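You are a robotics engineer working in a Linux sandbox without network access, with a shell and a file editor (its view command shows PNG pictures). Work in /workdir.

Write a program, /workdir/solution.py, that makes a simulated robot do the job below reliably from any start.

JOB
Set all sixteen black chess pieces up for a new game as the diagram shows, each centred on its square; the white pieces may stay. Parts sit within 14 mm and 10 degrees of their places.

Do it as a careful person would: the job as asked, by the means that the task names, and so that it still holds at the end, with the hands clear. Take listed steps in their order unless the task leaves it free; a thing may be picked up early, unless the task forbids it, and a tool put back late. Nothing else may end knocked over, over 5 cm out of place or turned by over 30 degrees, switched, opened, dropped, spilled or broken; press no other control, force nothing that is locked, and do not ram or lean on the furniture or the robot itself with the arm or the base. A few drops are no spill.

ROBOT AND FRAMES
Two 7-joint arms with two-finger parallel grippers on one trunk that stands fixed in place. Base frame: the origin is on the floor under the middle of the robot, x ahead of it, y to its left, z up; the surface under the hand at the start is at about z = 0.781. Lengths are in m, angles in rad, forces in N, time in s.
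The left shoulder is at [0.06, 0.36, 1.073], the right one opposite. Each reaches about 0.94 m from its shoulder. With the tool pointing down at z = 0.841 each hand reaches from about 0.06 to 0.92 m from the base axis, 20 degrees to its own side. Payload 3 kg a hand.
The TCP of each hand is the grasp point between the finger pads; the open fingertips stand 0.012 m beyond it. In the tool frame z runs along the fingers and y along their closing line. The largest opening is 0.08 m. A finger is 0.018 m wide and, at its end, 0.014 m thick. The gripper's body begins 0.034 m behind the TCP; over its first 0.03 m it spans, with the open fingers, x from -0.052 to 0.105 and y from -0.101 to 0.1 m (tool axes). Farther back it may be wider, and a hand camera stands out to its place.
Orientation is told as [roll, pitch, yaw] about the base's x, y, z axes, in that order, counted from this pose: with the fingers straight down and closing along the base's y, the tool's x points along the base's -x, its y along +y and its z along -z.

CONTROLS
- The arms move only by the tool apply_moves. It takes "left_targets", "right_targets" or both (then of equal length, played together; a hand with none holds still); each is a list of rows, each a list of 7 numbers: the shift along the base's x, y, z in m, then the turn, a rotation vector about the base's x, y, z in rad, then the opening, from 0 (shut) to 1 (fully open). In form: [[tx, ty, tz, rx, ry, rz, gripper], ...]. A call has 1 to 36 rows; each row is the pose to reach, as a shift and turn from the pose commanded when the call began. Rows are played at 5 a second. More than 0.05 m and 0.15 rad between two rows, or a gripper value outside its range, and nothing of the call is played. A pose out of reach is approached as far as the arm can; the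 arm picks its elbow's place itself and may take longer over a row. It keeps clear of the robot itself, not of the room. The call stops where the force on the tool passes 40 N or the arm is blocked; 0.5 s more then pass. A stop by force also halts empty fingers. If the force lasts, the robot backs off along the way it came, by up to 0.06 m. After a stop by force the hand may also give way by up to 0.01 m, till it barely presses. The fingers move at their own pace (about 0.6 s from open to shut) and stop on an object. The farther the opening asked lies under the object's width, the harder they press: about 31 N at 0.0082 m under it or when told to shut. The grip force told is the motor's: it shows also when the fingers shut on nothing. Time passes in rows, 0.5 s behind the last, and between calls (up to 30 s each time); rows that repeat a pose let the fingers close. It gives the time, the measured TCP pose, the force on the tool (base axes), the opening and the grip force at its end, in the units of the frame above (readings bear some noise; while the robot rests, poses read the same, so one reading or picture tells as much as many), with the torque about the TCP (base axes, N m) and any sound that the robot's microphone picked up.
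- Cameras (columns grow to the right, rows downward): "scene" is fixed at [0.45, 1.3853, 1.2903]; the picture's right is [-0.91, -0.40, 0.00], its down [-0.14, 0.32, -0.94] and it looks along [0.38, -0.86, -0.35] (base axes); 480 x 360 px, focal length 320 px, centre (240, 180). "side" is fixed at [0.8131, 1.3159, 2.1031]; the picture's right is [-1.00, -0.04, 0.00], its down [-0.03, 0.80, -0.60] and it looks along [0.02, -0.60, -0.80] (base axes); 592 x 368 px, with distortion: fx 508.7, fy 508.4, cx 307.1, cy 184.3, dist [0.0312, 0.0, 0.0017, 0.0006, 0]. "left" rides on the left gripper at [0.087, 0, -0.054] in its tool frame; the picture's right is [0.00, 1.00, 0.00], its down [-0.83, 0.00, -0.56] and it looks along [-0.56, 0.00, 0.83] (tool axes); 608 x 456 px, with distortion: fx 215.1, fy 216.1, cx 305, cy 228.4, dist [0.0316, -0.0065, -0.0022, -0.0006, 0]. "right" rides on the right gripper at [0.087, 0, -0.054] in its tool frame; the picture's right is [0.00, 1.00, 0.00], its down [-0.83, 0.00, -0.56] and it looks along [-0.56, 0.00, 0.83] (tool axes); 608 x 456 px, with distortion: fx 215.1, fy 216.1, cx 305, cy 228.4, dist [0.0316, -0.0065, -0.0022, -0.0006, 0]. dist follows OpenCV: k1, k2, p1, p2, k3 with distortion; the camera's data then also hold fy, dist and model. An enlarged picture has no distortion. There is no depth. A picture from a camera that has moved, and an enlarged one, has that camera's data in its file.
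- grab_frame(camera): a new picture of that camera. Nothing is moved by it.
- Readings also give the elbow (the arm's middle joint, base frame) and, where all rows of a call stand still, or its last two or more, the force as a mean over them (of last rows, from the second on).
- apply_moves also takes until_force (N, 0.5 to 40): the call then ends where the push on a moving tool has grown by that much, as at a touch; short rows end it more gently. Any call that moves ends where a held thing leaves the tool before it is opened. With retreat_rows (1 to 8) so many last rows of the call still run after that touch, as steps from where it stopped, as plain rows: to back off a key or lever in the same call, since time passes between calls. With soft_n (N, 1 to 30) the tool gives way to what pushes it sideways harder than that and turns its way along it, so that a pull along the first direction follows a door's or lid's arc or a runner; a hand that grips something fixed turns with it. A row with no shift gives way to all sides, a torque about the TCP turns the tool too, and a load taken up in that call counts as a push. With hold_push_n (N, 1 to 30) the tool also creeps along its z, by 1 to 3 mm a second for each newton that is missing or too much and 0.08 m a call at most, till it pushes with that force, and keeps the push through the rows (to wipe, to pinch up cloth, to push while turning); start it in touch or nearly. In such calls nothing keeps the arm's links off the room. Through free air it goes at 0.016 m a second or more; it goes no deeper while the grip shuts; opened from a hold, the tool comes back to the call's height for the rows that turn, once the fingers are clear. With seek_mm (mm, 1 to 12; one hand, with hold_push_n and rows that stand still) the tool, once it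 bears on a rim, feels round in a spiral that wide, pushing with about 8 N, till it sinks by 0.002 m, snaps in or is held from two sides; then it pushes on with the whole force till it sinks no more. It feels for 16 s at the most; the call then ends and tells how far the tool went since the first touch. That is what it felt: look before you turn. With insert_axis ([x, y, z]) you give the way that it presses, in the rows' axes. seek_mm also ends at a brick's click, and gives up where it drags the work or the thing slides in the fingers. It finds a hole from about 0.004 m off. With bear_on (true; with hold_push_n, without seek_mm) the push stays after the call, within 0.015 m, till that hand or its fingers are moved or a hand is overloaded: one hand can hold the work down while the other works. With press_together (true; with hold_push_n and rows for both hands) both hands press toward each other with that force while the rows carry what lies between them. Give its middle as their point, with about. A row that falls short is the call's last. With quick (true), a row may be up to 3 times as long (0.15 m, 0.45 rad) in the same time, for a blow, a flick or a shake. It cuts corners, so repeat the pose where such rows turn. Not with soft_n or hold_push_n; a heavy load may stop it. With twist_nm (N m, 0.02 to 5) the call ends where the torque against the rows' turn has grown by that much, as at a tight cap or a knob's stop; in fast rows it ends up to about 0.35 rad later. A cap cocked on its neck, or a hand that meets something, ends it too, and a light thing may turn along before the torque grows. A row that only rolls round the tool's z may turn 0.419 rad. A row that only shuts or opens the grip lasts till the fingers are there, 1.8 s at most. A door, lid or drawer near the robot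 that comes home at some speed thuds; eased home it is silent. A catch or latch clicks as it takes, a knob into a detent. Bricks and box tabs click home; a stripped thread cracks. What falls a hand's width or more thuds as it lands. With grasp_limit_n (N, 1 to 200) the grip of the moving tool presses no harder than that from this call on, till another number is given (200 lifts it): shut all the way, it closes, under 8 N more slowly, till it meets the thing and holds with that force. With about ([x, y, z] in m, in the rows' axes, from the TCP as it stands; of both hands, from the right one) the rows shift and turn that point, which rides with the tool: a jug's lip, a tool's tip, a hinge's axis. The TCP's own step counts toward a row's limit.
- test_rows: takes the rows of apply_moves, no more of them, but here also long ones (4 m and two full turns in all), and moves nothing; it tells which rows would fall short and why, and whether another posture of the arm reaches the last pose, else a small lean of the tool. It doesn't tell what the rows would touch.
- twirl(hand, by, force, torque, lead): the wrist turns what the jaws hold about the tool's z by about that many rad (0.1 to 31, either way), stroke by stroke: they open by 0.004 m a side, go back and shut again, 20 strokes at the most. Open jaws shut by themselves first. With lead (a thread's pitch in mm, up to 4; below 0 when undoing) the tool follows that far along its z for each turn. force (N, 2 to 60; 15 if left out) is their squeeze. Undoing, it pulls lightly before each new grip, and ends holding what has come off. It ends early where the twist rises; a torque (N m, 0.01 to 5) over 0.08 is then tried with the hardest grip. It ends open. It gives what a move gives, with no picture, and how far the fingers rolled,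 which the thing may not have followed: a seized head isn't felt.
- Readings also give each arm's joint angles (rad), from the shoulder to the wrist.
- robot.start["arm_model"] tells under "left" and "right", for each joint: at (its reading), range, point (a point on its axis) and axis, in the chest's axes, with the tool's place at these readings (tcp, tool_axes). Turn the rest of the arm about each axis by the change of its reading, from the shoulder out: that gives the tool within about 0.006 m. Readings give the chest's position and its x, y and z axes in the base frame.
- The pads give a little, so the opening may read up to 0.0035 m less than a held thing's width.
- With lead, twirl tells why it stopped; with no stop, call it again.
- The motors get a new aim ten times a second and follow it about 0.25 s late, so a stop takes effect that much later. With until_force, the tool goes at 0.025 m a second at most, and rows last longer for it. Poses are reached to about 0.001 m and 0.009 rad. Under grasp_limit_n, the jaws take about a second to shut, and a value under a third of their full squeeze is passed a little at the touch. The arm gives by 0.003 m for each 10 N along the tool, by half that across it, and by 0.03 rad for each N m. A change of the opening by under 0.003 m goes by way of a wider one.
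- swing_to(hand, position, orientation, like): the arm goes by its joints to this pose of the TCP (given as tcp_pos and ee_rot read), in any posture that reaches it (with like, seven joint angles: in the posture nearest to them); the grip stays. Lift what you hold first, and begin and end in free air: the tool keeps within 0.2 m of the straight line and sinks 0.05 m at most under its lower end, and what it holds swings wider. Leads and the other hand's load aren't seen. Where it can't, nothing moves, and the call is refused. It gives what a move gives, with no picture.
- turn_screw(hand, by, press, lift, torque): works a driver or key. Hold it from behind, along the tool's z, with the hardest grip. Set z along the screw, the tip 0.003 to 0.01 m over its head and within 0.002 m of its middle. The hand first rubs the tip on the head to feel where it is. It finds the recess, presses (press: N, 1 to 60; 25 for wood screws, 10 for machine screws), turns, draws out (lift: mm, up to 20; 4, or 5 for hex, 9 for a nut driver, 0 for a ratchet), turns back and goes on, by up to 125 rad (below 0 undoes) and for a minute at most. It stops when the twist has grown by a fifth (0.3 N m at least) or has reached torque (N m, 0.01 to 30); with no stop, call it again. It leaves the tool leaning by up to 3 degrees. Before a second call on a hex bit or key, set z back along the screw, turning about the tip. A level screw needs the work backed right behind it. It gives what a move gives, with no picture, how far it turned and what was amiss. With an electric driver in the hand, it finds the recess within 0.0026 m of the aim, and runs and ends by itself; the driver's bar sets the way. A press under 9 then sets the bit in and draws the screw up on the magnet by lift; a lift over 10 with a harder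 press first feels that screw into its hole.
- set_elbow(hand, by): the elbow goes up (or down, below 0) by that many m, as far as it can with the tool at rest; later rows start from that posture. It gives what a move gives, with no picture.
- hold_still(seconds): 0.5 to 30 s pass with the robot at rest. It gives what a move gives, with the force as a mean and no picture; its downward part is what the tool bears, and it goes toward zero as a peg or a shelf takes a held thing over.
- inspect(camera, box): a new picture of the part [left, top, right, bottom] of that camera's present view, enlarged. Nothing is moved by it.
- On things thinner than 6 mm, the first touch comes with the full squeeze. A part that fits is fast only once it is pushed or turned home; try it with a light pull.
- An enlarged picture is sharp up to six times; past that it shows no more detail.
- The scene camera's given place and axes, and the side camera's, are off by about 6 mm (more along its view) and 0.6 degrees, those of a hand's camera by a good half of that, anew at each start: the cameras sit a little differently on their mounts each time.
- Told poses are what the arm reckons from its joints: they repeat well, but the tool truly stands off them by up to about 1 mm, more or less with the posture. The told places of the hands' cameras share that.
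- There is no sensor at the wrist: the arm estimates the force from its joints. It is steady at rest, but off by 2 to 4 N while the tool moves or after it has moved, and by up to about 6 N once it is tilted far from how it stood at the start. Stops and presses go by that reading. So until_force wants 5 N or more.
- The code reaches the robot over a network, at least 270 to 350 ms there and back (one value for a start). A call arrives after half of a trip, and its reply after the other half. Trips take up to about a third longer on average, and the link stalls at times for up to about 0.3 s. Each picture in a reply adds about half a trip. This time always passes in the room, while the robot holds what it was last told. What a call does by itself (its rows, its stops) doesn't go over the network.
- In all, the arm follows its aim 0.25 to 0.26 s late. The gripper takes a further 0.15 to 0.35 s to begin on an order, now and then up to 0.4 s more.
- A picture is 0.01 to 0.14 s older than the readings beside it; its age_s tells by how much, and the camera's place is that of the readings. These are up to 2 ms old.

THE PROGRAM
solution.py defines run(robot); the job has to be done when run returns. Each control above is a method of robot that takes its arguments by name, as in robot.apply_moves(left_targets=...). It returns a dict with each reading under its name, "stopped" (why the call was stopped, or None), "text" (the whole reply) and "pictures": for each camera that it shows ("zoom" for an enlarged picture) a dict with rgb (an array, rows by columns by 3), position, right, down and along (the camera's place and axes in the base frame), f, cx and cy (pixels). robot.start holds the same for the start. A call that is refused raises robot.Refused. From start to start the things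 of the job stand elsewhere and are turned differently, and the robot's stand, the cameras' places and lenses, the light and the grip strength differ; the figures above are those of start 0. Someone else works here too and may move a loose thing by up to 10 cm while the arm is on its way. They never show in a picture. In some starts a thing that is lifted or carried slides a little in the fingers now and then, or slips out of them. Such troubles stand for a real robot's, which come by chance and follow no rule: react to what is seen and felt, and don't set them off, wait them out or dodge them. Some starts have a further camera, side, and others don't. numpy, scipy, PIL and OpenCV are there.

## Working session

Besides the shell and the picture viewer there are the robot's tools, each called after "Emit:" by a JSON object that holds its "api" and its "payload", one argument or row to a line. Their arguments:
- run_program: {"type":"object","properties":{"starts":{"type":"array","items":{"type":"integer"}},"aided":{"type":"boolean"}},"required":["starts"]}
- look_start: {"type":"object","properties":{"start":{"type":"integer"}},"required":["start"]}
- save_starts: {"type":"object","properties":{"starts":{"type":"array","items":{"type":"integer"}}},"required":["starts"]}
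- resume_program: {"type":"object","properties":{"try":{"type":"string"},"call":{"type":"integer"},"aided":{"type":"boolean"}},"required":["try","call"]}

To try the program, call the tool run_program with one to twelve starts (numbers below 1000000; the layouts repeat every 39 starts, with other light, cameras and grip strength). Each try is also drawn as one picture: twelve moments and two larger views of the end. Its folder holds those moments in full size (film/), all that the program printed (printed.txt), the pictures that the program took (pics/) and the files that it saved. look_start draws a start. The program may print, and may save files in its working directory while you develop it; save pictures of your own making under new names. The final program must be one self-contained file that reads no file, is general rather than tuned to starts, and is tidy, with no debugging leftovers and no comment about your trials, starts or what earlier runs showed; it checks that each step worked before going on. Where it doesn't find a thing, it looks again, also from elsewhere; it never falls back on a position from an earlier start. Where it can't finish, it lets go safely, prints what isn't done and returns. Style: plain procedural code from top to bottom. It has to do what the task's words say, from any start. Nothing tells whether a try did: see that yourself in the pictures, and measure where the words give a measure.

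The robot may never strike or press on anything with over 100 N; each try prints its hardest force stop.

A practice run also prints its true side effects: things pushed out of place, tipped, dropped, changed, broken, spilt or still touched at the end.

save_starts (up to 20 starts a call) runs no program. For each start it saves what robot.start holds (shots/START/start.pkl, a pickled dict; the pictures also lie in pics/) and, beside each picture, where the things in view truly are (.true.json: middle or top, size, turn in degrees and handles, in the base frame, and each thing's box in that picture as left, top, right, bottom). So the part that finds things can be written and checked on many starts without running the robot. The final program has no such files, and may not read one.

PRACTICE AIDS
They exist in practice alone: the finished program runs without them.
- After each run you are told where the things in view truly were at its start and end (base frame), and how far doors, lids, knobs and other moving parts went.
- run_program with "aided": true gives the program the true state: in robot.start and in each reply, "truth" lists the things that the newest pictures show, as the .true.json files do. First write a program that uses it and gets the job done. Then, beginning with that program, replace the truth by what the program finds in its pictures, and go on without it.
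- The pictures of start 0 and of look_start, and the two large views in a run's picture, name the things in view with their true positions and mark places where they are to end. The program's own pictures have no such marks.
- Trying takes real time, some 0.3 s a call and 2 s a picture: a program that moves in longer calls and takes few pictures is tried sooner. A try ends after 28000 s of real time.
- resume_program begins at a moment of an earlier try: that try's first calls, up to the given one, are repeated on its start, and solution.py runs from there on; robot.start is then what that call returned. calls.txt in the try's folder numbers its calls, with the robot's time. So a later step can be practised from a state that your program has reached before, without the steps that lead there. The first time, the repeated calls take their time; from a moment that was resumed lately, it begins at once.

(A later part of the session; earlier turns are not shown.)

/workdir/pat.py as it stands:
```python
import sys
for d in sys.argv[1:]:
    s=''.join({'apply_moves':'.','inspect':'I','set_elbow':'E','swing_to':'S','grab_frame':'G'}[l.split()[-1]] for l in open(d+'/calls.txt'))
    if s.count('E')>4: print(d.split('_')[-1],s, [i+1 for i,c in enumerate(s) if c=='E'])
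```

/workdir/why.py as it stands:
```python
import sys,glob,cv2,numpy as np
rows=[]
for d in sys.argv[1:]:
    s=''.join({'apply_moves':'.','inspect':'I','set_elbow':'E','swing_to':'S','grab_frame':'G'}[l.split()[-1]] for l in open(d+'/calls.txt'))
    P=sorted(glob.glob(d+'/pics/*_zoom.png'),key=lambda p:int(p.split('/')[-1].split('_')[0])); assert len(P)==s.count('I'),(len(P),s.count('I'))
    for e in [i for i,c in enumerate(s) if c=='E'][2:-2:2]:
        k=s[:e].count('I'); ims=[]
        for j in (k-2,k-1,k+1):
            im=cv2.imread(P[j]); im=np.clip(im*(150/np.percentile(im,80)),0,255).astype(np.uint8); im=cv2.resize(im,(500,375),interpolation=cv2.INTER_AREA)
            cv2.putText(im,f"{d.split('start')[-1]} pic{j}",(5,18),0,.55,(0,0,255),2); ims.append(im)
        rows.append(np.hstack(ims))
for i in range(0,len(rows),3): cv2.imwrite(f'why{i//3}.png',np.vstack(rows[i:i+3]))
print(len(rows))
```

View /workdir/why0.png

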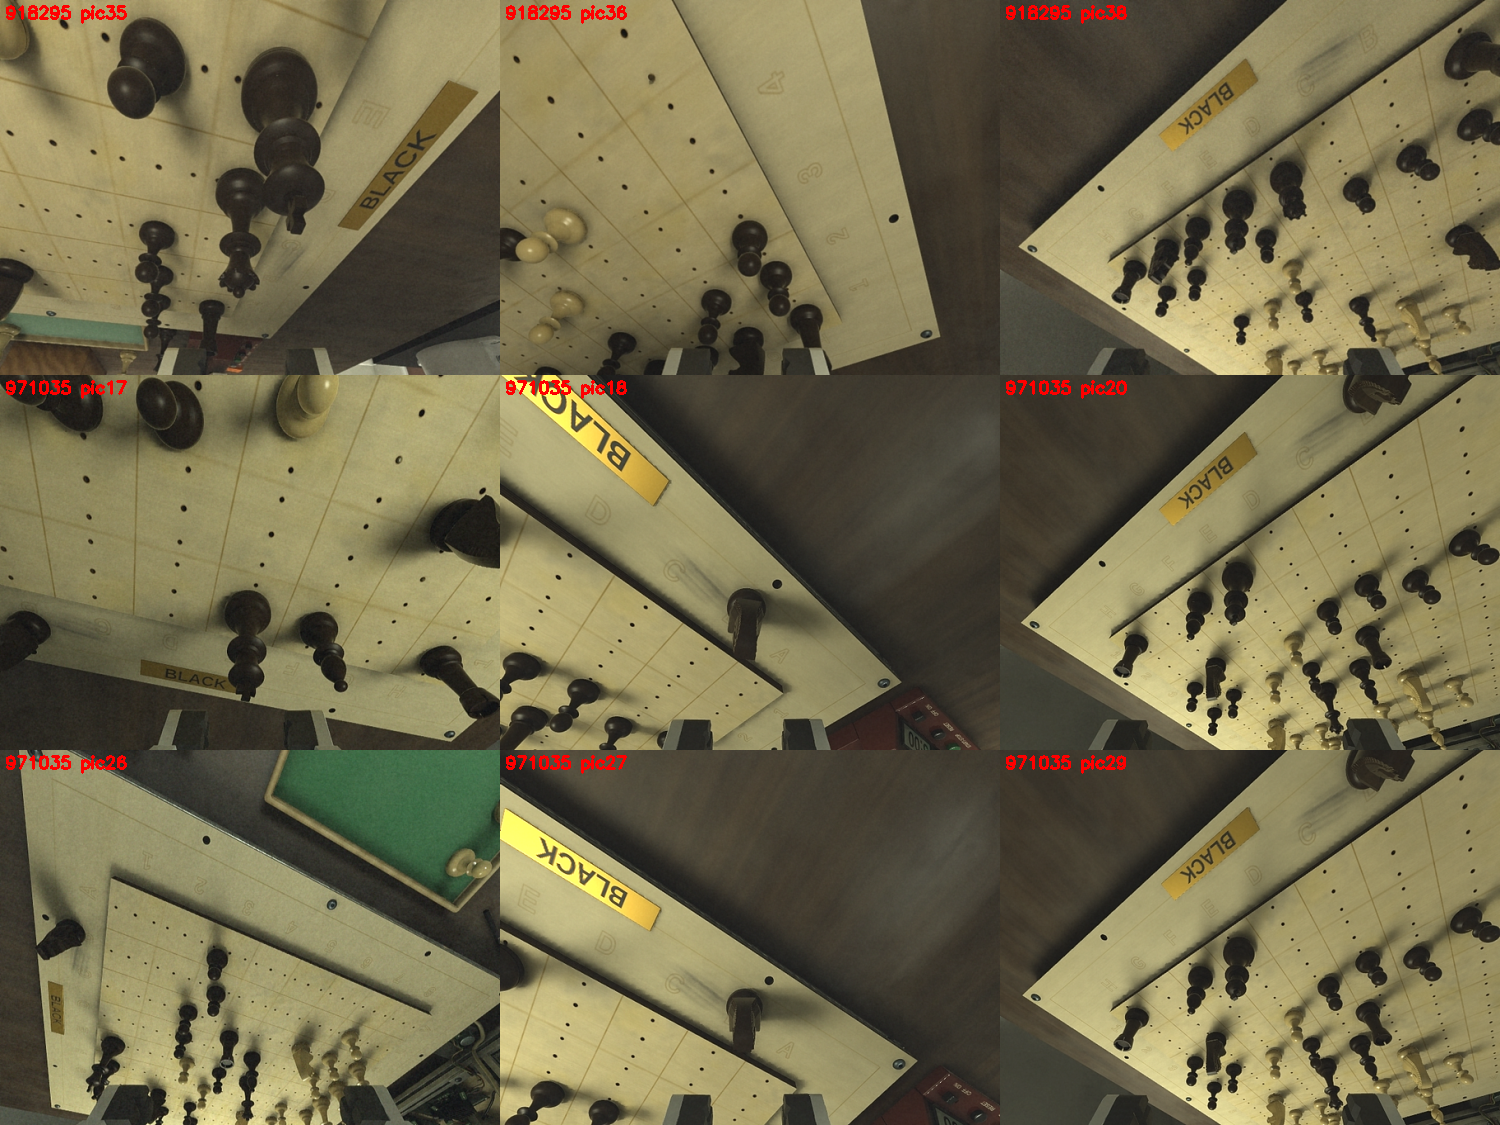

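Emit:
{"api": "run_program", "payload": {
  "starts": [766229,389407,744011,531877,184623,857340,612958,325716,903482,478091,259834,691207]
}}

```text
start 766229: the program ran to its end; ended at 538 s after 224 calls; force stops 0; side effects: none; picture: runs/032_start766229/film.png
truly, at the start (base frame, m): black rook middle [0.772, 0.101, 0.818], turned -71.0 degrees; black knight middle [0.795, 0.209, 0.82], turned -44.0 degrees; black bishop middle [0.837, 0.031, 0.824], turned 5.0 degrees; black queen middle [0.82, -0.026, 0.829], turned -85.0 degrees; black king middle [0.633, 0.163, 0.834], turned 8.0 degrees; black bishop middle [0.663, -0.072, 0.824], turned 99.0 degrees; black knight middle [0.733, -0.131, 0.82], turned -4.0 degrees; black rook middle [0.606, -0.04, 0.818], turned -124.0 degrees; black pawn middle [0.724, 0.192, 0.813], turned -93.0 degrees; black pawn middle [0.709, 0.125, 0.813], turned -86.0 degrees; black pawn middle [0.701, 0.077, 0.813], turned -84.0 degrees; black pawn middle [0.734, 0.023, 0.813], turned 67.0 degrees; black pawn middle [0.773, -0.027, 0.813], turned -86.0 degrees; black pawn middle [0.8, -0.193, 0.815], turned 63.0 degrees; black pawn middle [0.789, -0.135, 0.813], turned -94.0 degrees; black pawn middle [0.705, -0.194, 0.813], turned 34.0 degrees
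truly, at the end (base frame, m): black rook middle [0.612, 0.188, 0.818], turned -71.0 degrees; black knight middle [0.61, 0.138, 0.82], turned 91.0 degrees; black bishop middle [0.609, 0.08, 0.824], turned -85.0 degrees; black queen middle [0.611, 0.028, 0.829], turned -10.0 degrees; black king middle [0.611, -0.027, 0.834], turned 38.0 degrees; black bishop middle [0.611, -0.082, 0.824], turned 99.0 degrees; black knight middle [0.611, -0.132, 0.82], turned 94.0 degrees; black rook middle [0.611, -0.19, 0.818], turned -123.0 degrees; black pawn middle [0.666, 0.189, 0.813], turned -115.0 degrees; black pawn middle [0.665, 0.136, 0.813], turned -87.0 degrees; black pawn middle [0.664, 0.08, 0.813], turned -83.0 degrees; black pawn middle [0.664, 0.025, 0.813], turned 37.0 degrees; black pawn middle [0.662, -0.028, 0.813], turned 123.0 degrees; black pawn middle [0.668, -0.14, 0.814], turned 61.0 degrees; black pawn middle [0.666, -0.081, 0.813], turned -48.0 degrees; black pawn middle [0.665, -0.191, 0.813], turned 34.0 degrees
All sixteen black pieces stand on their squares.

start 389407: the program ran to its end; ended at 459 s after 203 calls; force stops 0; side effects: none; picture: runs/032_start389407/film.png
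truly, at the start (base frame, m): black rook middle [0.766, 0.081, 0.818], turned -92.0 degrees; black knight middle [0.753, 0.191, 0.82], turned -89.0 degrees; black bishop middle [0.816, 0.037, 0.824], turned -5.0 degrees; black queen middle [0.86, -0.017, 0.829], turned 33.0 degrees; black king middle [0.638, 0.106, 0.834], turned 180.0 degrees; black bishop middle [0.642, -0.101, 0.824], turned -23.0 degrees; black knight middle [0.74, -0.137, 0.82], turned -23.0 degrees; black rook middle [0.602, -0.014, 0.818], turned -114.0 degrees; black pawn middle [0.695, 0.185, 0.813], turned -164.0 degrees; black pawn middle [0.74, 0.128, 0.813], turned 118.0 degrees; black pawn middle [0.7, 0.076, 0.813], turned -85.0 degrees; black pawn middle [0.75, 0.028, 0.813], turned 100.0 degrees; black pawn middle [0.772, -0.036, 0.813], turned -93.0 degrees; black pawn middle [0.775, -0.202, 0.813], turned -100.0 degrees; black pawn middle [0.795, -0.131, 0.813], turned 107.0 degrees; black pawn middle [0.687, -0.18, 0.813], turned -122.0 degrees
truly, at the end (base frame, m): black rook middle [0.611, 0.186, 0.818], turned -122.0 degrees; black knight middle [0.611, 0.138, 0.82], turned 89.0 degrees; black bishop middle [0.613, 0.08, 0.824], turned 55.0 degrees; black queen middle [0.609, 0.026, 0.829], turned -12.0 degrees; black king middle [0.612, -0.029, 0.834], turned 180.0 degrees; black bishop middle [0.613, -0.082, 0.824], turned -23.0 degrees; black knight middle [0.612, -0.133, 0.82], turned 91.0 degrees; black rook middle [0.612, -0.191, 0.818], turned -84.0 degrees; black pawn middle [0.663, 0.189, 0.813], turned -164.0 degrees; black pawn middle [0.665, 0.135, 0.813], turned 118.0 degrees; black pawn middle [0.664, 0.08, 0.813], turned -86.0 degrees; black pawn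 middle [0.665, 0.027, 0.813], turned 101.0 degrees; black pawn middle [0.666, -0.028, 0.813], turned -168.0 degrees; black pawn middle [0.666, -0.188, 0.813], turned -100.0 degrees; black pawn middle [0.668, -0.081, 0.813], turned 122.0 degrees; black pawn middle [0.665, -0.135, 0.814], turned -122.0 degrees
All sixteen black pieces stand on their squares.

start 744011: the program ran to its end; ended at 619 s after 263 calls; force stops 0; side effects: none; picture: runs/032_start744011/film.png
truly, at the start (base frame, m): black rook middle [0.833, 0.159, 0.818], turned -161.0 degrees; black knight middle [0.853, 0.241, 0.82], turned -81.0 degrees; black bishop middle [0.893, 0.059, 0.824], turned 36.0 degrees; black queen middle [0.88, 0.0, 0.829], turned -4.0 degrees; black king middle [0.682, 0.215, 0.834], turned -123.0 degrees; black bishop middle [0.719, -0.042, 0.824], turned -72.0 degrees; black knight middle [0.768, -0.099, 0.82], turned 20.0 degrees; black rook middle [0.65, -0.001, 0.818], turned -63.0 degrees; black pawn middle [0.776, 0.248, 0.813], turned -87.0 degrees; black pawn middle [0.758, 0.185, 0.813], turned -68.0 degrees; black pawn middle [0.737, 0.112, 0.813], turned 104.0 degrees; black pawn middle [0.791, 0.094, 0.813], turned -10.0 degrees; black pawn middle [0.828, 0.028, 0.813], turned -75.0 degrees; black pawn middle [0.838, -0.151, 0.813], turned -17.0 degrees; black pawn middle [0.819, -0.085, 0.813], turned -74.0 degrees; black pawn middle [0.739, -0.161, 0.813], turned 77.0 degrees
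truly, at the end (base frame, m): black rook middle [0.662, 0.239, 0.818], turned 139.0 degrees; black knight middle [0.662, 0.187, 0.82], turned 89.0 degrees; black bishop middle [0.663, 0.13, 0.824], turned -100.0 degrees; black queen middle [0.661, 0.075, 0.829], turned -49.0 degrees; black king middle [0.663, 0.022, 0.834], turned -123.0 degrees; black bishop middle [0.662, -0.032, 0.824], turned -73.0 degrees; black knight middle [0.662, -0.085, 0.82], turned 93.0 degrees; black rook middle [0.663, -0.14, 0.818], turned -48.0 degrees; black pawn middle [0.716, 0.238, 0.813], turned -87.0 degrees; black pawn middle [0.716, 0.185, 0.813], turned -68.0 degrees; black pawn middle [0.715, 0.13, 0.813], turned 103.0 degrees; black pawn middle [0.716, 0.076, 0.813], turned -26.0 degrees; black pawn middle [0.716, 0.022, 0.813], turned -150.0 degrees; black pawn middle [0.719, -0.085, 0.814], turned 103.0 degrees; black pawn middle [0.715, -0.032, 0.813], turned -119.0 degrees; black pawn middle [0.716, -0.139, 0.813], turned 77.0 degrees
All sixteen black pieces stand on their squares.

start 531877: the program ran to its end; ended at 517 s after 225 calls; force stops 0; side effects: none; picture: runs/032_start531877/film.png
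truly, at the start (base frame, m): black rook middle [0.784, 0.11, 0.818], turned 16.0 degrees; black knight middle [0.768, 0.189, 0.82], turned -89.0 degrees; black bishop middle [0.826, 0.023, 0.824], turned 1.0 degrees; black queen middle [0.828, -0.047, 0.829], turned -93.0 degrees; black king middle [0.635, 0.168, 0.834], turned 161.0 degrees; black bishop middle [0.672, -0.076, 0.824], turned -166.0 degrees; black knight middle [0.716, -0.137, 0.82], turned 16.0 degrees; black rook middle [0.613, -0.021, 0.818], turned -119.0 degrees; black pawn middle [0.719, 0.189, 0.813], turned -89.0 degrees; black pawn middle [0.711, 0.135, 0.813], turned -37.0 degrees; black pawn middle [0.7, 0.053, 0.813], turned -89.0 degrees; black pawn middle [0.748, 0.024, 0.813], turned -7.0 degrees; black pawn middle [0.771, -0.035, 0.813], turned -96.0 degrees; black pawn middle [0.794, -0.186, 0.815], turned 27.0 degrees; black pawn middle [0.777, -0.132, 0.813], turned -98.0 degrees; black pawn middle [0.742, -0.213, 0.813], turned -35.0 degrees
truly, at the end (base frame, m): black rook middle [0.61, 0.188, 0.818], turned -29.0 degrees; black knight middle [0.609, 0.136, 0.82], turned 89.0 degrees; black bishop middle [0.61, 0.079, 0.824], turned -90.0 degrees; black queen middle [0.61, 0.028, 0.829], turned -33.0 degrees; black king middle [0.611, -0.026, 0.834], turned -169.0 degrees; black bishop middle [0.611, -0.083, 0.824], turned -166.0 degrees; black knight middle [0.61, -0.133, 0.82], turned 92.0 degrees; black rook middle [0.612, -0.189, 0.818], turned -118.0 degrees; black pawn middle [0.665, 0.189, 0.813], turned -90.0 degrees; black pawn middle [0.665, 0.134, 0.813], turned -37.0 degrees; black pawn middle [0.664, 0.079, 0.813], turned -94.0 degrees; black pawn middle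 [0.666, 0.027, 0.813], turned -7.0 degrees; black pawn middle [0.665, -0.028, 0.813], turned 129.0 degrees; black pawn middle [0.669, -0.139, 0.814], turned 26.0 degrees; black pawn middle [0.665, -0.081, 0.813], turned -128.0 degrees; black pawn middle [0.666, -0.189, 0.813], turned -35.0 degrees
All sixteen black pieces stand on their squares.

start 184623: the program ran to its end; ended at 488 s after 212 calls; force stops 0; side effects: none; picture: runs/032_start184623/film.png
truly, at the start (base frame, m): black rook middle [0.784, 0.091, 0.818], turned -16.0 degrees; black knight middle [0.789, 0.181, 0.82], turned 55.0 degrees; black bishop middle [0.85, 0.021, 0.824], turned 10.0 degrees; black queen middle [0.854, -0.05, 0.829], turned -76.0 degrees; black king middle [0.625, 0.158, 0.834], turned -116.0 degrees; black bishop middle [0.632, -0.089, 0.824], turned -137.0 degrees; black knight middle [0.706, -0.117, 0.82], turned -9.0 degrees; black rook middle [0.529, -0.026, 0.793], turned 90.0 degrees; black pawn middle [0.699, 0.197, 0.813], turned -98.0 degrees; black pawn middle [0.727, 0.138, 0.813], turned -85.0 degrees; black pawn middle [0.704, 0.088, 0.813], turned -94.0 degrees; black pawn middle [0.718, 0.045, 0.813], turned -84.0 degrees; black pawn middle [0.799, -0.01, 0.813], turned 36.0 degrees; black pawn middle [0.766, -0.214, 0.813], turned 156.0 degrees; black pawn middle [0.758, -0.15, 0.813], turned -90.0 degrees; black pawn middle [0.686, -0.196, 0.813], turned -8.0 degrees
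truly, at the end (base frame, m): black rook middle [0.61, 0.189, 0.818], turned -77.0 degrees; black knight middle [0.612, 0.136, 0.82], turned 93.0 degrees; black bishop middle [0.611, 0.081, 0.824], turned -81.0 degrees; black queen middle [0.611, 0.025, 0.829], turned -121.0 degrees; black king middle [0.611, -0.027, 0.834], turned -116.0 degrees; black bishop middle [0.611, -0.081, 0.824], turned -136.0 degrees; black knight middle [0.612, -0.134, 0.82], turned 92.0 degrees; black rook middle [0.613, -0.19, 0.818], turned 162.0 degrees; black pawn middle [0.665, 0.189, 0.813], turned -98.0 degrees; black pawn middle [0.666, 0.135, 0.813], turned -84.0 degrees; black pawn middle [0.666, 0.08, 0.813], turned -94.0 degrees; black pawn middle [0.666, 0.025, 0.813], turned -84.0 degrees; black pawn middle [0.665, -0.028, 0.813], turned -128.0 degrees; black pawn middle [0.666, -0.19, 0.813], turned 157.0 degrees; black pawn middle [0.666, -0.082, 0.813], turned -90.0 degrees; black pawn middle [0.669, -0.136, 0.814], turned -8.0 degrees
All sixteen black pieces stand on their squares.

start 857340: the program ran to its end; ended at 516 s after 221 calls; force stops 0; side effects: none; picture: runs/032_start857340/film.png
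truly, at the start (base frame, m): black rook middle [0.777, 0.082, 0.818], turned -76.0 degrees; black knight middle [0.784, 0.197, 0.82], turned -87.0 degrees; black bishop middle [0.828, 0.006, 0.824], turned 10.0 degrees; black queen middle [0.844, -0.047, 0.829], turned -92.0 degrees; black king middle [0.614, 0.133, 0.834], turned -164.0 degrees; black bishop middle [0.678, -0.064, 0.824], turned -90.0 degrees; black knight middle [0.705, -0.148, 0.82], turned -24.0 degrees; black rook middle [0.543, 0.0, 0.794], turned -92.0 degrees; black pawn middle [0.715, 0.192, 0.813], turned -92.0 degrees; black pawn middle [0.687, 0.139, 0.813], turned -9.0 degrees; black pawn middle [0.698, 0.091, 0.813], turned -78.0 degrees; black pawn middle [0.697, 0.023, 0.813], turned 97.0 degrees; black pawn middle [0.784, -0.007, 0.813], turned -91.0 degrees; black pawn middle [0.765, -0.21, 0.813], turned -136.0 degrees; black pawn middle [0.79, -0.139, 0.813], turned -99.0 degrees; black pawn middle [0.703, -0.264, 0.791], turned 8.0 degrees
truly, at the end (base frame, m): black rook middle [0.61, 0.188, 0.818], turned -121.0 degrees; black knight middle [0.612, 0.137, 0.82], turned 90.0 degrees; black bishop middle [0.609, 0.08, 0.824], turned -80.0 degrees; black queen middle [0.611, 0.027, 0.829], turned -1.0 degrees; black king middle [0.612, -0.028, 0.834], turned -164.0 degrees; black bishop middle [0.612, -0.081, 0.824], turned -90.0 degrees; black knight middle [0.61, -0.132, 0.82], turned 92.0 degrees; black rook middle [0.612, -0.191, 0.818], turned -139.0 degrees; black pawn middle [0.665, 0.189, 0.813], turned -92.0 degrees; black pawn middle [0.664, 0.135, 0.813], turned -9.0 degrees; black pawn middle [0.664, 0.081, 0.813], turned -62.0 degrees; black pawn middle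 [0.664, 0.027, 0.813], turned 97.0 degrees; black pawn middle [0.664, -0.027, 0.813], turned 164.0 degrees; black pawn middle [0.668, -0.134, 0.814], turned -136.0 degrees; black pawn middle [0.664, -0.081, 0.813], turned -24.0 degrees; black pawn middle [0.664, -0.19, 0.813], turned -138.0 degrees
All sixteen black pieces stand on their squares.

start 612958: the program ran to its end; ended at 445 s after 197 calls; force stops 0; side effects: none; picture: runs/032_start612958/film.png
truly, at the start (base frame, m): black rook middle [0.784, 0.11, 0.818], turned 16.0 degrees; black knight middle [0.768, 0.189, 0.82], turned -89.0 degrees; black bishop middle [0.826, 0.023, 0.824], turned 1.0 degrees; black queen middle [0.828, -0.047, 0.829], turned -93.0 degrees; black king middle [0.635, 0.168, 0.834], turned 161.0 degrees; black bishop middle [0.672, -0.076, 0.824], turned -166.0 degrees; black knight middle [0.716, -0.137, 0.82], turned 16.0 degrees; black rook middle [0.613, -0.021, 0.818], turned -119.0 degrees; black pawn middle [0.719, 0.189, 0.813], turned -89.0 degrees; black pawn middle [0.711, 0.135, 0.813], turned -37.0 degrees; black pawn middle [0.7, 0.053, 0.813], turned -89.0 degrees; black pawn middle [0.748, 0.024, 0.813], turned -7.0 degrees; black pawn middle [0.771, -0.035, 0.813], turned -96.0 degrees; black pawn middle [0.794, -0.186, 0.815], turned 27.0 degrees; black pawn middle [0.777, -0.132, 0.813], turned -98.0 degrees; black pawn middle [0.742, -0.213, 0.813], turned -35.0 degrees
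truly, at the end (base frame, m): black rook middle [0.609, 0.186, 0.818], turned -29.0 degrees; black knight middle [0.611, 0.136, 0.82], turned 89.0 degrees; black bishop middle [0.611, 0.079, 0.824], turned -89.0 degrees; black queen middle [0.61, 0.024, 0.829], turned -2.0 degrees; black king middle [0.61, -0.028, 0.834], turned -169.0 degrees; black bishop middle [0.612, -0.083, 0.824], turned -166.0 degrees; black knight middle [0.612, -0.135, 0.82], turned 91.0 degrees; black rook middle [0.61, -0.191, 0.818], turned -119.0 degrees; black pawn middle [0.664, 0.188, 0.813], turned -90.0 degrees; black pawn middle [0.665, 0.134, 0.813], turned -37.0 degrees; black pawn middle [0.665, 0.08, 0.813], turned -89.0 degrees; black pawn middle [0.665, 0.026, 0.813], turned 8.0 degrees; black pawn middle [0.665, -0.029, 0.813], turned 128.0 degrees; black pawn middle [0.668, -0.14, 0.814], turned 25.0 degrees; black pawn middle [0.665, -0.083, 0.813], turned -144.0 degrees; black pawn middle [0.666, -0.19, 0.813], turned -35.0 degrees
All sixteen black pieces stand on their squares.

start 325716: the program ran to its end; ended at 425 s after 196 calls; force stops 0; side effects: none; picture: runs/032_start325716/film.png
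truly, at the start (base frame, m): black rook middle [0.779, 0.069, 0.818], turned -97.0 degrees; black knight middle [0.804, 0.16, 0.82], turned 142.0 degrees; black bishop middle [0.825, 0.035, 0.824], turned 2.0 degrees; black queen middle [0.827, -0.025, 0.829], turned -49.0 degrees; black king middle [0.628, 0.105, 0.834], turned 109.0 degrees; black bishop middle [0.672, -0.103, 0.824], turned -103.0 degrees; black knight middle [0.727, -0.13, 0.82], turned -14.0 degrees; black rook middle [0.622, -0.001, 0.818], turned -108.0 degrees; black pawn middle [0.716, 0.19, 0.813], turned -87.0 degrees; black pawn middle [0.747, 0.138, 0.813], turned -56.0 degrees; black pawn middle [0.692, 0.107, 0.813], turned 111.0 degrees; black pawn middle [0.689, 0.025, 0.813], turned -141.0 degrees; black pawn middle [0.774, -0.038, 0.813], turned -88.0 degrees; black pawn middle [0.789, -0.175, 0.813], turned -31.0 degrees; black pawn middle [0.777, -0.129, 0.813], turned -97.0 degrees; black pawn middle [0.694, -0.189, 0.813], turned 7.0 degrees
truly, at the end (base frame, m): black rook middle [0.61, 0.188, 0.818], turned -142.0 degrees; black knight middle [0.611, 0.136, 0.82], turned 91.0 degrees; black bishop middle [0.611, 0.08, 0.824], turned -72.0 degrees; black queen middle [0.611, 0.025, 0.829], turned 41.0 degrees; black king middle [0.613, -0.028, 0.834], turned 110.0 degrees; black bishop middle [0.612, -0.082, 0.824], turned -102.0 degrees; black knight middle [0.612, -0.134, 0.82], turned 92.0 degrees; black rook middle [0.613, -0.19, 0.818], turned -93.0 degrees; black pawn middle [0.665, 0.19, 0.813], turned -87.0 degrees; black pawn middle [0.665, 0.134, 0.813], turned -56.0 degrees; black pawn middle [0.666, 0.08, 0.813], turned 125.0 degrees; black pawn middle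 [0.664, 0.026, 0.813], turned -142.0 degrees; black pawn middle [0.666, -0.026, 0.813], turned 151.0 degrees; black pawn middle [0.669, -0.134, 0.814], turned -30.0 degrees; black pawn middle [0.665, -0.081, 0.813], turned -158.0 degrees; black pawn middle [0.667, -0.188, 0.813], turned 8.0 degrees
All sixteen black pieces stand on their squares.

start 903482: the program ran to its end; ended at 624 s after 264 calls; force stops 0; side effects: none; picture: runs/032_start903482/film.png
truly, at the start (base frame, m): black rook middle [0.833, 0.159, 0.818], turned -161.0 degrees; black knight middle [0.853, 0.241, 0.82], turned -81.0 degrees; black bishop middle [0.893, 0.059, 0.824], turned 36.0 degrees; black queen middle [0.88, 0.0, 0.829], turned -4.0 degrees; black king middle [0.682, 0.215, 0.834], turned -123.0 degrees; black bishop middle [0.719, -0.042, 0.824], turned -72.0 degrees; black knight middle [0.768, -0.099, 0.82], turned 20.0 degrees; black rook middle [0.65, -0.001, 0.818], turned -63.0 degrees; black pawn middle [0.776, 0.248, 0.813], turned -87.0 degrees; black pawn middle [0.758, 0.185, 0.813], turned -68.0 degrees; black pawn middle [0.737, 0.112, 0.813], turned 104.0 degrees; black pawn middle [0.791, 0.094, 0.813], turned -10.0 degrees; black pawn middle [0.828, 0.028, 0.813], turned -75.0 degrees; black pawn middle [0.838, -0.151, 0.813], turned -17.0 degrees; black pawn middle [0.819, -0.085, 0.813], turned -74.0 degrees; black pawn middle [0.739, -0.161, 0.813], turned 77.0 degrees
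truly, at the end (base frame, m): black rook middle [0.661, 0.24, 0.818], turned 94.0 degrees; black knight middle [0.662, 0.188, 0.82], turned 88.0 degrees; black bishop middle [0.661, 0.133, 0.824], turned -98.0 degrees; black queen middle [0.661, 0.079, 0.829], turned -109.0 degrees; black king middle [0.661, 0.021, 0.834], turned -123.0 degrees; black bishop middle [0.66, -0.031, 0.824], turned -73.0 degrees; black knight middle [0.662, -0.082, 0.82], turned 93.0 degrees; black rook middle [0.66, -0.14, 0.818], turned -48.0 degrees; black pawn middle [0.716, 0.24, 0.813], turned -87.0 degrees; black pawn middle [0.716, 0.185, 0.813], turned -68.0 degrees; black pawn middle [0.715, 0.132, 0.813], turned 103.0 degrees; black pawn middle [0.715, 0.077, 0.813], turned -86.0 degrees; black pawn middle [0.716, 0.023, 0.813], turned -151.0 degrees; black pawn middle [0.716, -0.082, 0.814], turned 102.0 degrees; black pawn middle [0.716, -0.03, 0.813], turned 32.0 degrees; black pawn middle [0.716, -0.139, 0.813], turned 77.0 degrees
All sixteen black pieces stand on their squares.

start 478091: the program ran to its end; ended at 691 s after 282 calls; force stops 0; side effects: none; picture: runs/032_start478091/film.png
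truly, at the start (base frame, m): black rook middle [0.776, 0.082, 0.818], turned 136.0 degrees; black knight middle [0.753, 0.185, 0.82], turned -88.0 degrees; black bishop middle [0.859, 0.005, 0.824], turned -24.0 degrees; black queen middle [0.833, -0.055, 0.829], turned -78.0 degrees; black king middle [0.612, 0.118, 0.834], turned -103.0 degrees; black bishop middle [0.644, -0.107, 0.824], turned 71.0 degrees; black knight middle [0.693, -0.145, 0.82], turned 97.0 degrees; black rook middle [0.612, -0.045, 0.818], turned -118.0 degrees; black pawn middle [0.698, 0.188, 0.813], turned 78.0 degrees; black pawn middle [0.712, 0.129, 0.813], turned -82.0 degrees; black pawn middle [0.726, 0.076, 0.813], turned -81.0 degrees; black pawn middle [0.721, 0.029, 0.813], turned -84.0 degrees; black pawn middle [0.801, -0.005, 0.813], turned -11.0 degrees; black pawn middle [0.793, -0.189, 0.814], turned 51.0 degrees; black pawn middle [0.753, -0.135, 0.813], turned -90.0 degrees; black pawn middle [0.729, -0.211, 0.813], turned -164.0 degrees
truly, at the end (base frame, m): black rook middle [0.61, 0.188, 0.818], turned 92.0 degrees; black knight middle [0.611, 0.139, 0.82], turned 90.0 degrees; black bishop middle [0.609, 0.083, 0.824], turned -129.0 degrees; black queen middle [0.611, 0.026, 0.829], turned -123.0 degrees; black king middle [0.609, -0.033, 0.834], turned -105.0 degrees; black bishop middle [0.612, -0.082, 0.824], turned 71.0 degrees; black knight middle [0.611, -0.134, 0.82], turned 88.0 degrees; black rook middle [0.611, -0.191, 0.818], turned -119.0 degrees; black pawn middle [0.665, 0.19, 0.813], turned 78.0 degrees; black pawn middle [0.666, 0.136, 0.813], turned -82.0 degrees; black pawn middle [0.664, 0.082, 0.813], turned -81.0 degrees; black pawn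 middle [0.664, 0.026, 0.813], turned -83.0 degrees; black pawn middle [0.664, -0.027, 0.813], turned 124.0 degrees; black pawn middle [0.662, -0.136, 0.814], turned 138.0 degrees; black pawn middle [0.667, -0.081, 0.813], turned -105.0 degrees; black pawn middle [0.664, -0.188, 0.813], turned -164.0 degrees
All sixteen black pieces stand on their squares.

start 259834: the program ran to its end; ended at 517 s after 222 calls; force stops 0; side effects: none; picture: runs/032_start259834/film.png
truly, at the start (base frame, m): black rook middle [0.769, 0.093, 0.818], turned -91.0 degrees; black knight middle [0.806, 0.193, 0.82], turned 44.0 degrees; black bishop middle [0.819, 0.054, 0.824], turned -44.0 degrees; black queen middle [0.826, -0.016, 0.829], turned -92.0 degrees; black king middle [0.598, 0.164, 0.834], turned 31.0 degrees; black bishop middle [0.65, -0.077, 0.824], turned 5.0 degrees; black knight middle [0.709, -0.122, 0.82], turned -11.0 degrees; black rook middle [0.591, -0.031, 0.818], turned -22.0 degrees; black pawn middle [0.749, 0.176, 0.813], turned 12.0 degrees; black pawn middle [0.699, 0.124, 0.813], turned -80.0 degrees; black pawn middle [0.724, 0.079, 0.813], turned -88.0 degrees; black pawn middle [0.703, 0.032, 0.813], turned -103.0 degrees; black pawn middle [0.776, -0.015, 0.813], turned -84.0 degrees; black pawn middle [0.765, -0.197, 0.813], turned 19.0 degrees; black pawn middle [0.783, -0.133, 0.813], turned -91.0 degrees; black pawn middle [0.687, -0.173, 0.813], turned -91.0 degrees
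truly, at the end (base frame, m): black rook middle [0.612, 0.188, 0.818], turned -46.0 degrees; black knight middle [0.611, 0.136, 0.82], turned 90.0 degrees; black bishop middle [0.611, 0.08, 0.824], turned -104.0 degrees; black queen middle [0.61, 0.028, 0.829], turned -3.0 degrees; black king middle [0.611, -0.027, 0.834], turned 31.0 degrees; black bishop middle [0.612, -0.083, 0.824], turned 5.0 degrees; black knight middle [0.61, -0.132, 0.82], turned 92.0 degrees; black rook middle [0.611, -0.188, 0.818], turned -22.0 degrees; black pawn middle [0.665, 0.189, 0.813], turned 12.0 degrees; black pawn middle [0.665, 0.133, 0.813], turned -50.0 degrees; black pawn middle [0.666, 0.079, 0.813], turned -88.0 degrees; black pawn middle [0.664, 0.027, 0.813], turned -102.0 degrees; black pawn middle [0.665, -0.027, 0.813], turned 96.0 degrees; black pawn middle [0.667, -0.19, 0.813], turned 20.0 degrees; black pawn middle [0.666, -0.08, 0.813], turned -91.0 degrees; black pawn middle [0.668, -0.134, 0.814], turned -91.0 degrees
All sixteen black pieces stand on their squares.

start 691207: the program ran to its end; ended at 464 s after 196 calls; force stops 0; side effects: none; picture: runs/032_start691207/film.png
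truly, at the start (base frame, m): black rook middle [0.77, 0.009, 0.818], turned 91.0 degrees; black knight middle [0.781, 0.125, 0.82], turned 16.0 degrees; black bishop middle [0.825, -0.009, 0.824], turned -1.0 degrees; black queen middle [0.845, -0.07, 0.829], turned 5.0 degrees; black king middle [0.643, 0.054, 0.834], turned -26.0 degrees; black bishop middle [0.646, -0.135, 0.824], turned -67.0 degrees; black knight middle [0.72, -0.169, 0.82], turned -10.0 degrees; black rook middle [0.634, -0.075, 0.818], turned -85.0 degrees; black pawn middle [0.724, 0.148, 0.813], turned -83.0 degrees; black pawn middle [0.704, 0.098, 0.813], turned -94.0 degrees; black pawn middle [0.71, 0.033, 0.813], turned -113.0 degrees; black pawn middle [0.713, -0.028, 0.813], turned -94.0 degrees; black pawn middle [0.795, -0.067, 0.813], turned -37.0 degrees; black pawn middle [0.796, -0.247, 0.813], turned 127.0 degrees; black pawn middle [0.775, -0.2, 0.813], turned -102.0 degrees; black pawn middle [0.74, -0.25, 0.813], turned -91.0 degrees
truly, at the end (base frame, m): black rook middle [0.613, 0.139, 0.818], turned 76.0 degrees; black knight middle [0.612, 0.088, 0.82], turned 89.0 degrees; black bishop middle [0.611, 0.031, 0.824], turned -31.0 degrees; black queen middle [0.613, -0.021, 0.829], turned 95.0 degrees; black king middle [0.612, -0.077, 0.834], turned -27.0 degrees; black bishop middle [0.611, -0.133, 0.824], turned -67.0 degrees; black knight middle [0.612, -0.183, 0.82], turned 92.0 degrees; black rook middle [0.611, -0.239, 0.818], turned -84.0 degrees; black pawn middle [0.665, 0.139, 0.813], turned -83.0 degrees; black pawn middle [0.666, 0.085, 0.813], turned -49.0 degrees; black pawn middle [0.667, 0.032, 0.813], turned -113.0 degrees; black pawn middle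 [0.665, -0.022, 0.813], turned -94.0 degrees; black pawn middle [0.666, -0.076, 0.813], turned 83.0 degrees; black pawn middle [0.667, -0.185, 0.814], turned 110.0 degrees; black pawn middle [0.667, -0.131, 0.813], turned -101.0 degrees; black pawn middle [0.666, -0.237, 0.813], turned -91.0 degrees
All sixteen black pieces stand on their squares.
```

```bash
cd /workdir; md5sum solution.py final_v2.py runs/032_start691207/solution.py; python pat.py runs/032_*; python why.py runs/032_*
```

```text
bcf636018523224b960671158f958c85  solution.py
bcf636018523224b960671158f958c85  final_v2.py
bcf636018523224b960671158f958c85  runs/032_start691207/solution.py
start259834 .E.I.I.I.I.E.I.I.I.I.I......I..I.......I.I......I.I......I.I......I...I......I.I......I.I......I.I......I.I......I..I......I.I......IE.I.I.I.I.E.I.I.I.I..I......I.I......I..I......I...I......I.I.......IE.I.I.I.I.E.I.I.I.I. [2, 12, 134, 144, 203, 213]
start478091 .E.I.I.I.I.E.I.I.I.I.I......I.I......I.I......I....IE..I.I.I.I.E.I.I.I.I...I......I.I......I.I......I...I......I.I......I.I......I..I......I..I...E..I.I.I.I.E.I.I.I.I.I......I...I......I.I......I....I....E..I.I.I.I.E.I.I.I.I..I.......I...I.......I....I........IE..I.I.I.I.E.I.I.I.I. [2, 12, 53, 64, 147, 158, 205, 216, 262, 273]
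start531877 .E.I.I.I.I.E.I.I.I.I.I......I..I......I.I......I.I......I....I......I.I...E..I.I.I.I.E.I.I.I.I.I......I..I......I.I......I.I......I.I......I..I......I.I......I.I......I...I......I...I.......I..S..I.......IE.I.I.I.I.E.I.I.I.I. [2, 12, 75, 86, 206, 216]
start744011 .E.I.I.I.I.E.I.I.I.I.I......I.I......I.I......I..I......I.I......I...I......I.I......I.IE.I.I.I.I.E.I.I.I.I..I......I.I......I...I.......I....I........I.I......I.I.......I...I......I...I.......I.....I..........SE.I.I.I.I.E.I.I.I.I..I........IE..I.I.I.I.E.I.I.I.I. [2, 12, 89, 99, 212, 222, 243, 254]
start766229 .E.I.I.I.I.E.I.I.I.I.I......I..I.......I.I......I.I......I.I......I.I......I...I...E.I.I.I.I.E.I.I.I.I..I......I.I......I.I......I.I......I..I......I.I......I.I......I...I......I..S..I.......I..I.......IE..I.I.I.I.E.I.I.I.I. [2, 12, 84, 94, 204, 215]
start903482 .E.I.I.I.I.E.I.I.I.I.I......I.I......I.I......I..I......I.I......I...I......I.I......I.I......I..I...E.I.I.I.I.E.I.I.I.I..I.......I...I.......I..I.......I...I......I.I......I...I........I..I........I.I..........SE.I.I.I.I.E.I.I.I.I..I........IE..I.I.I.I.E.I.I.I.I. [2, 12, 102, 112, 213, 223, 244, 255]
10
```

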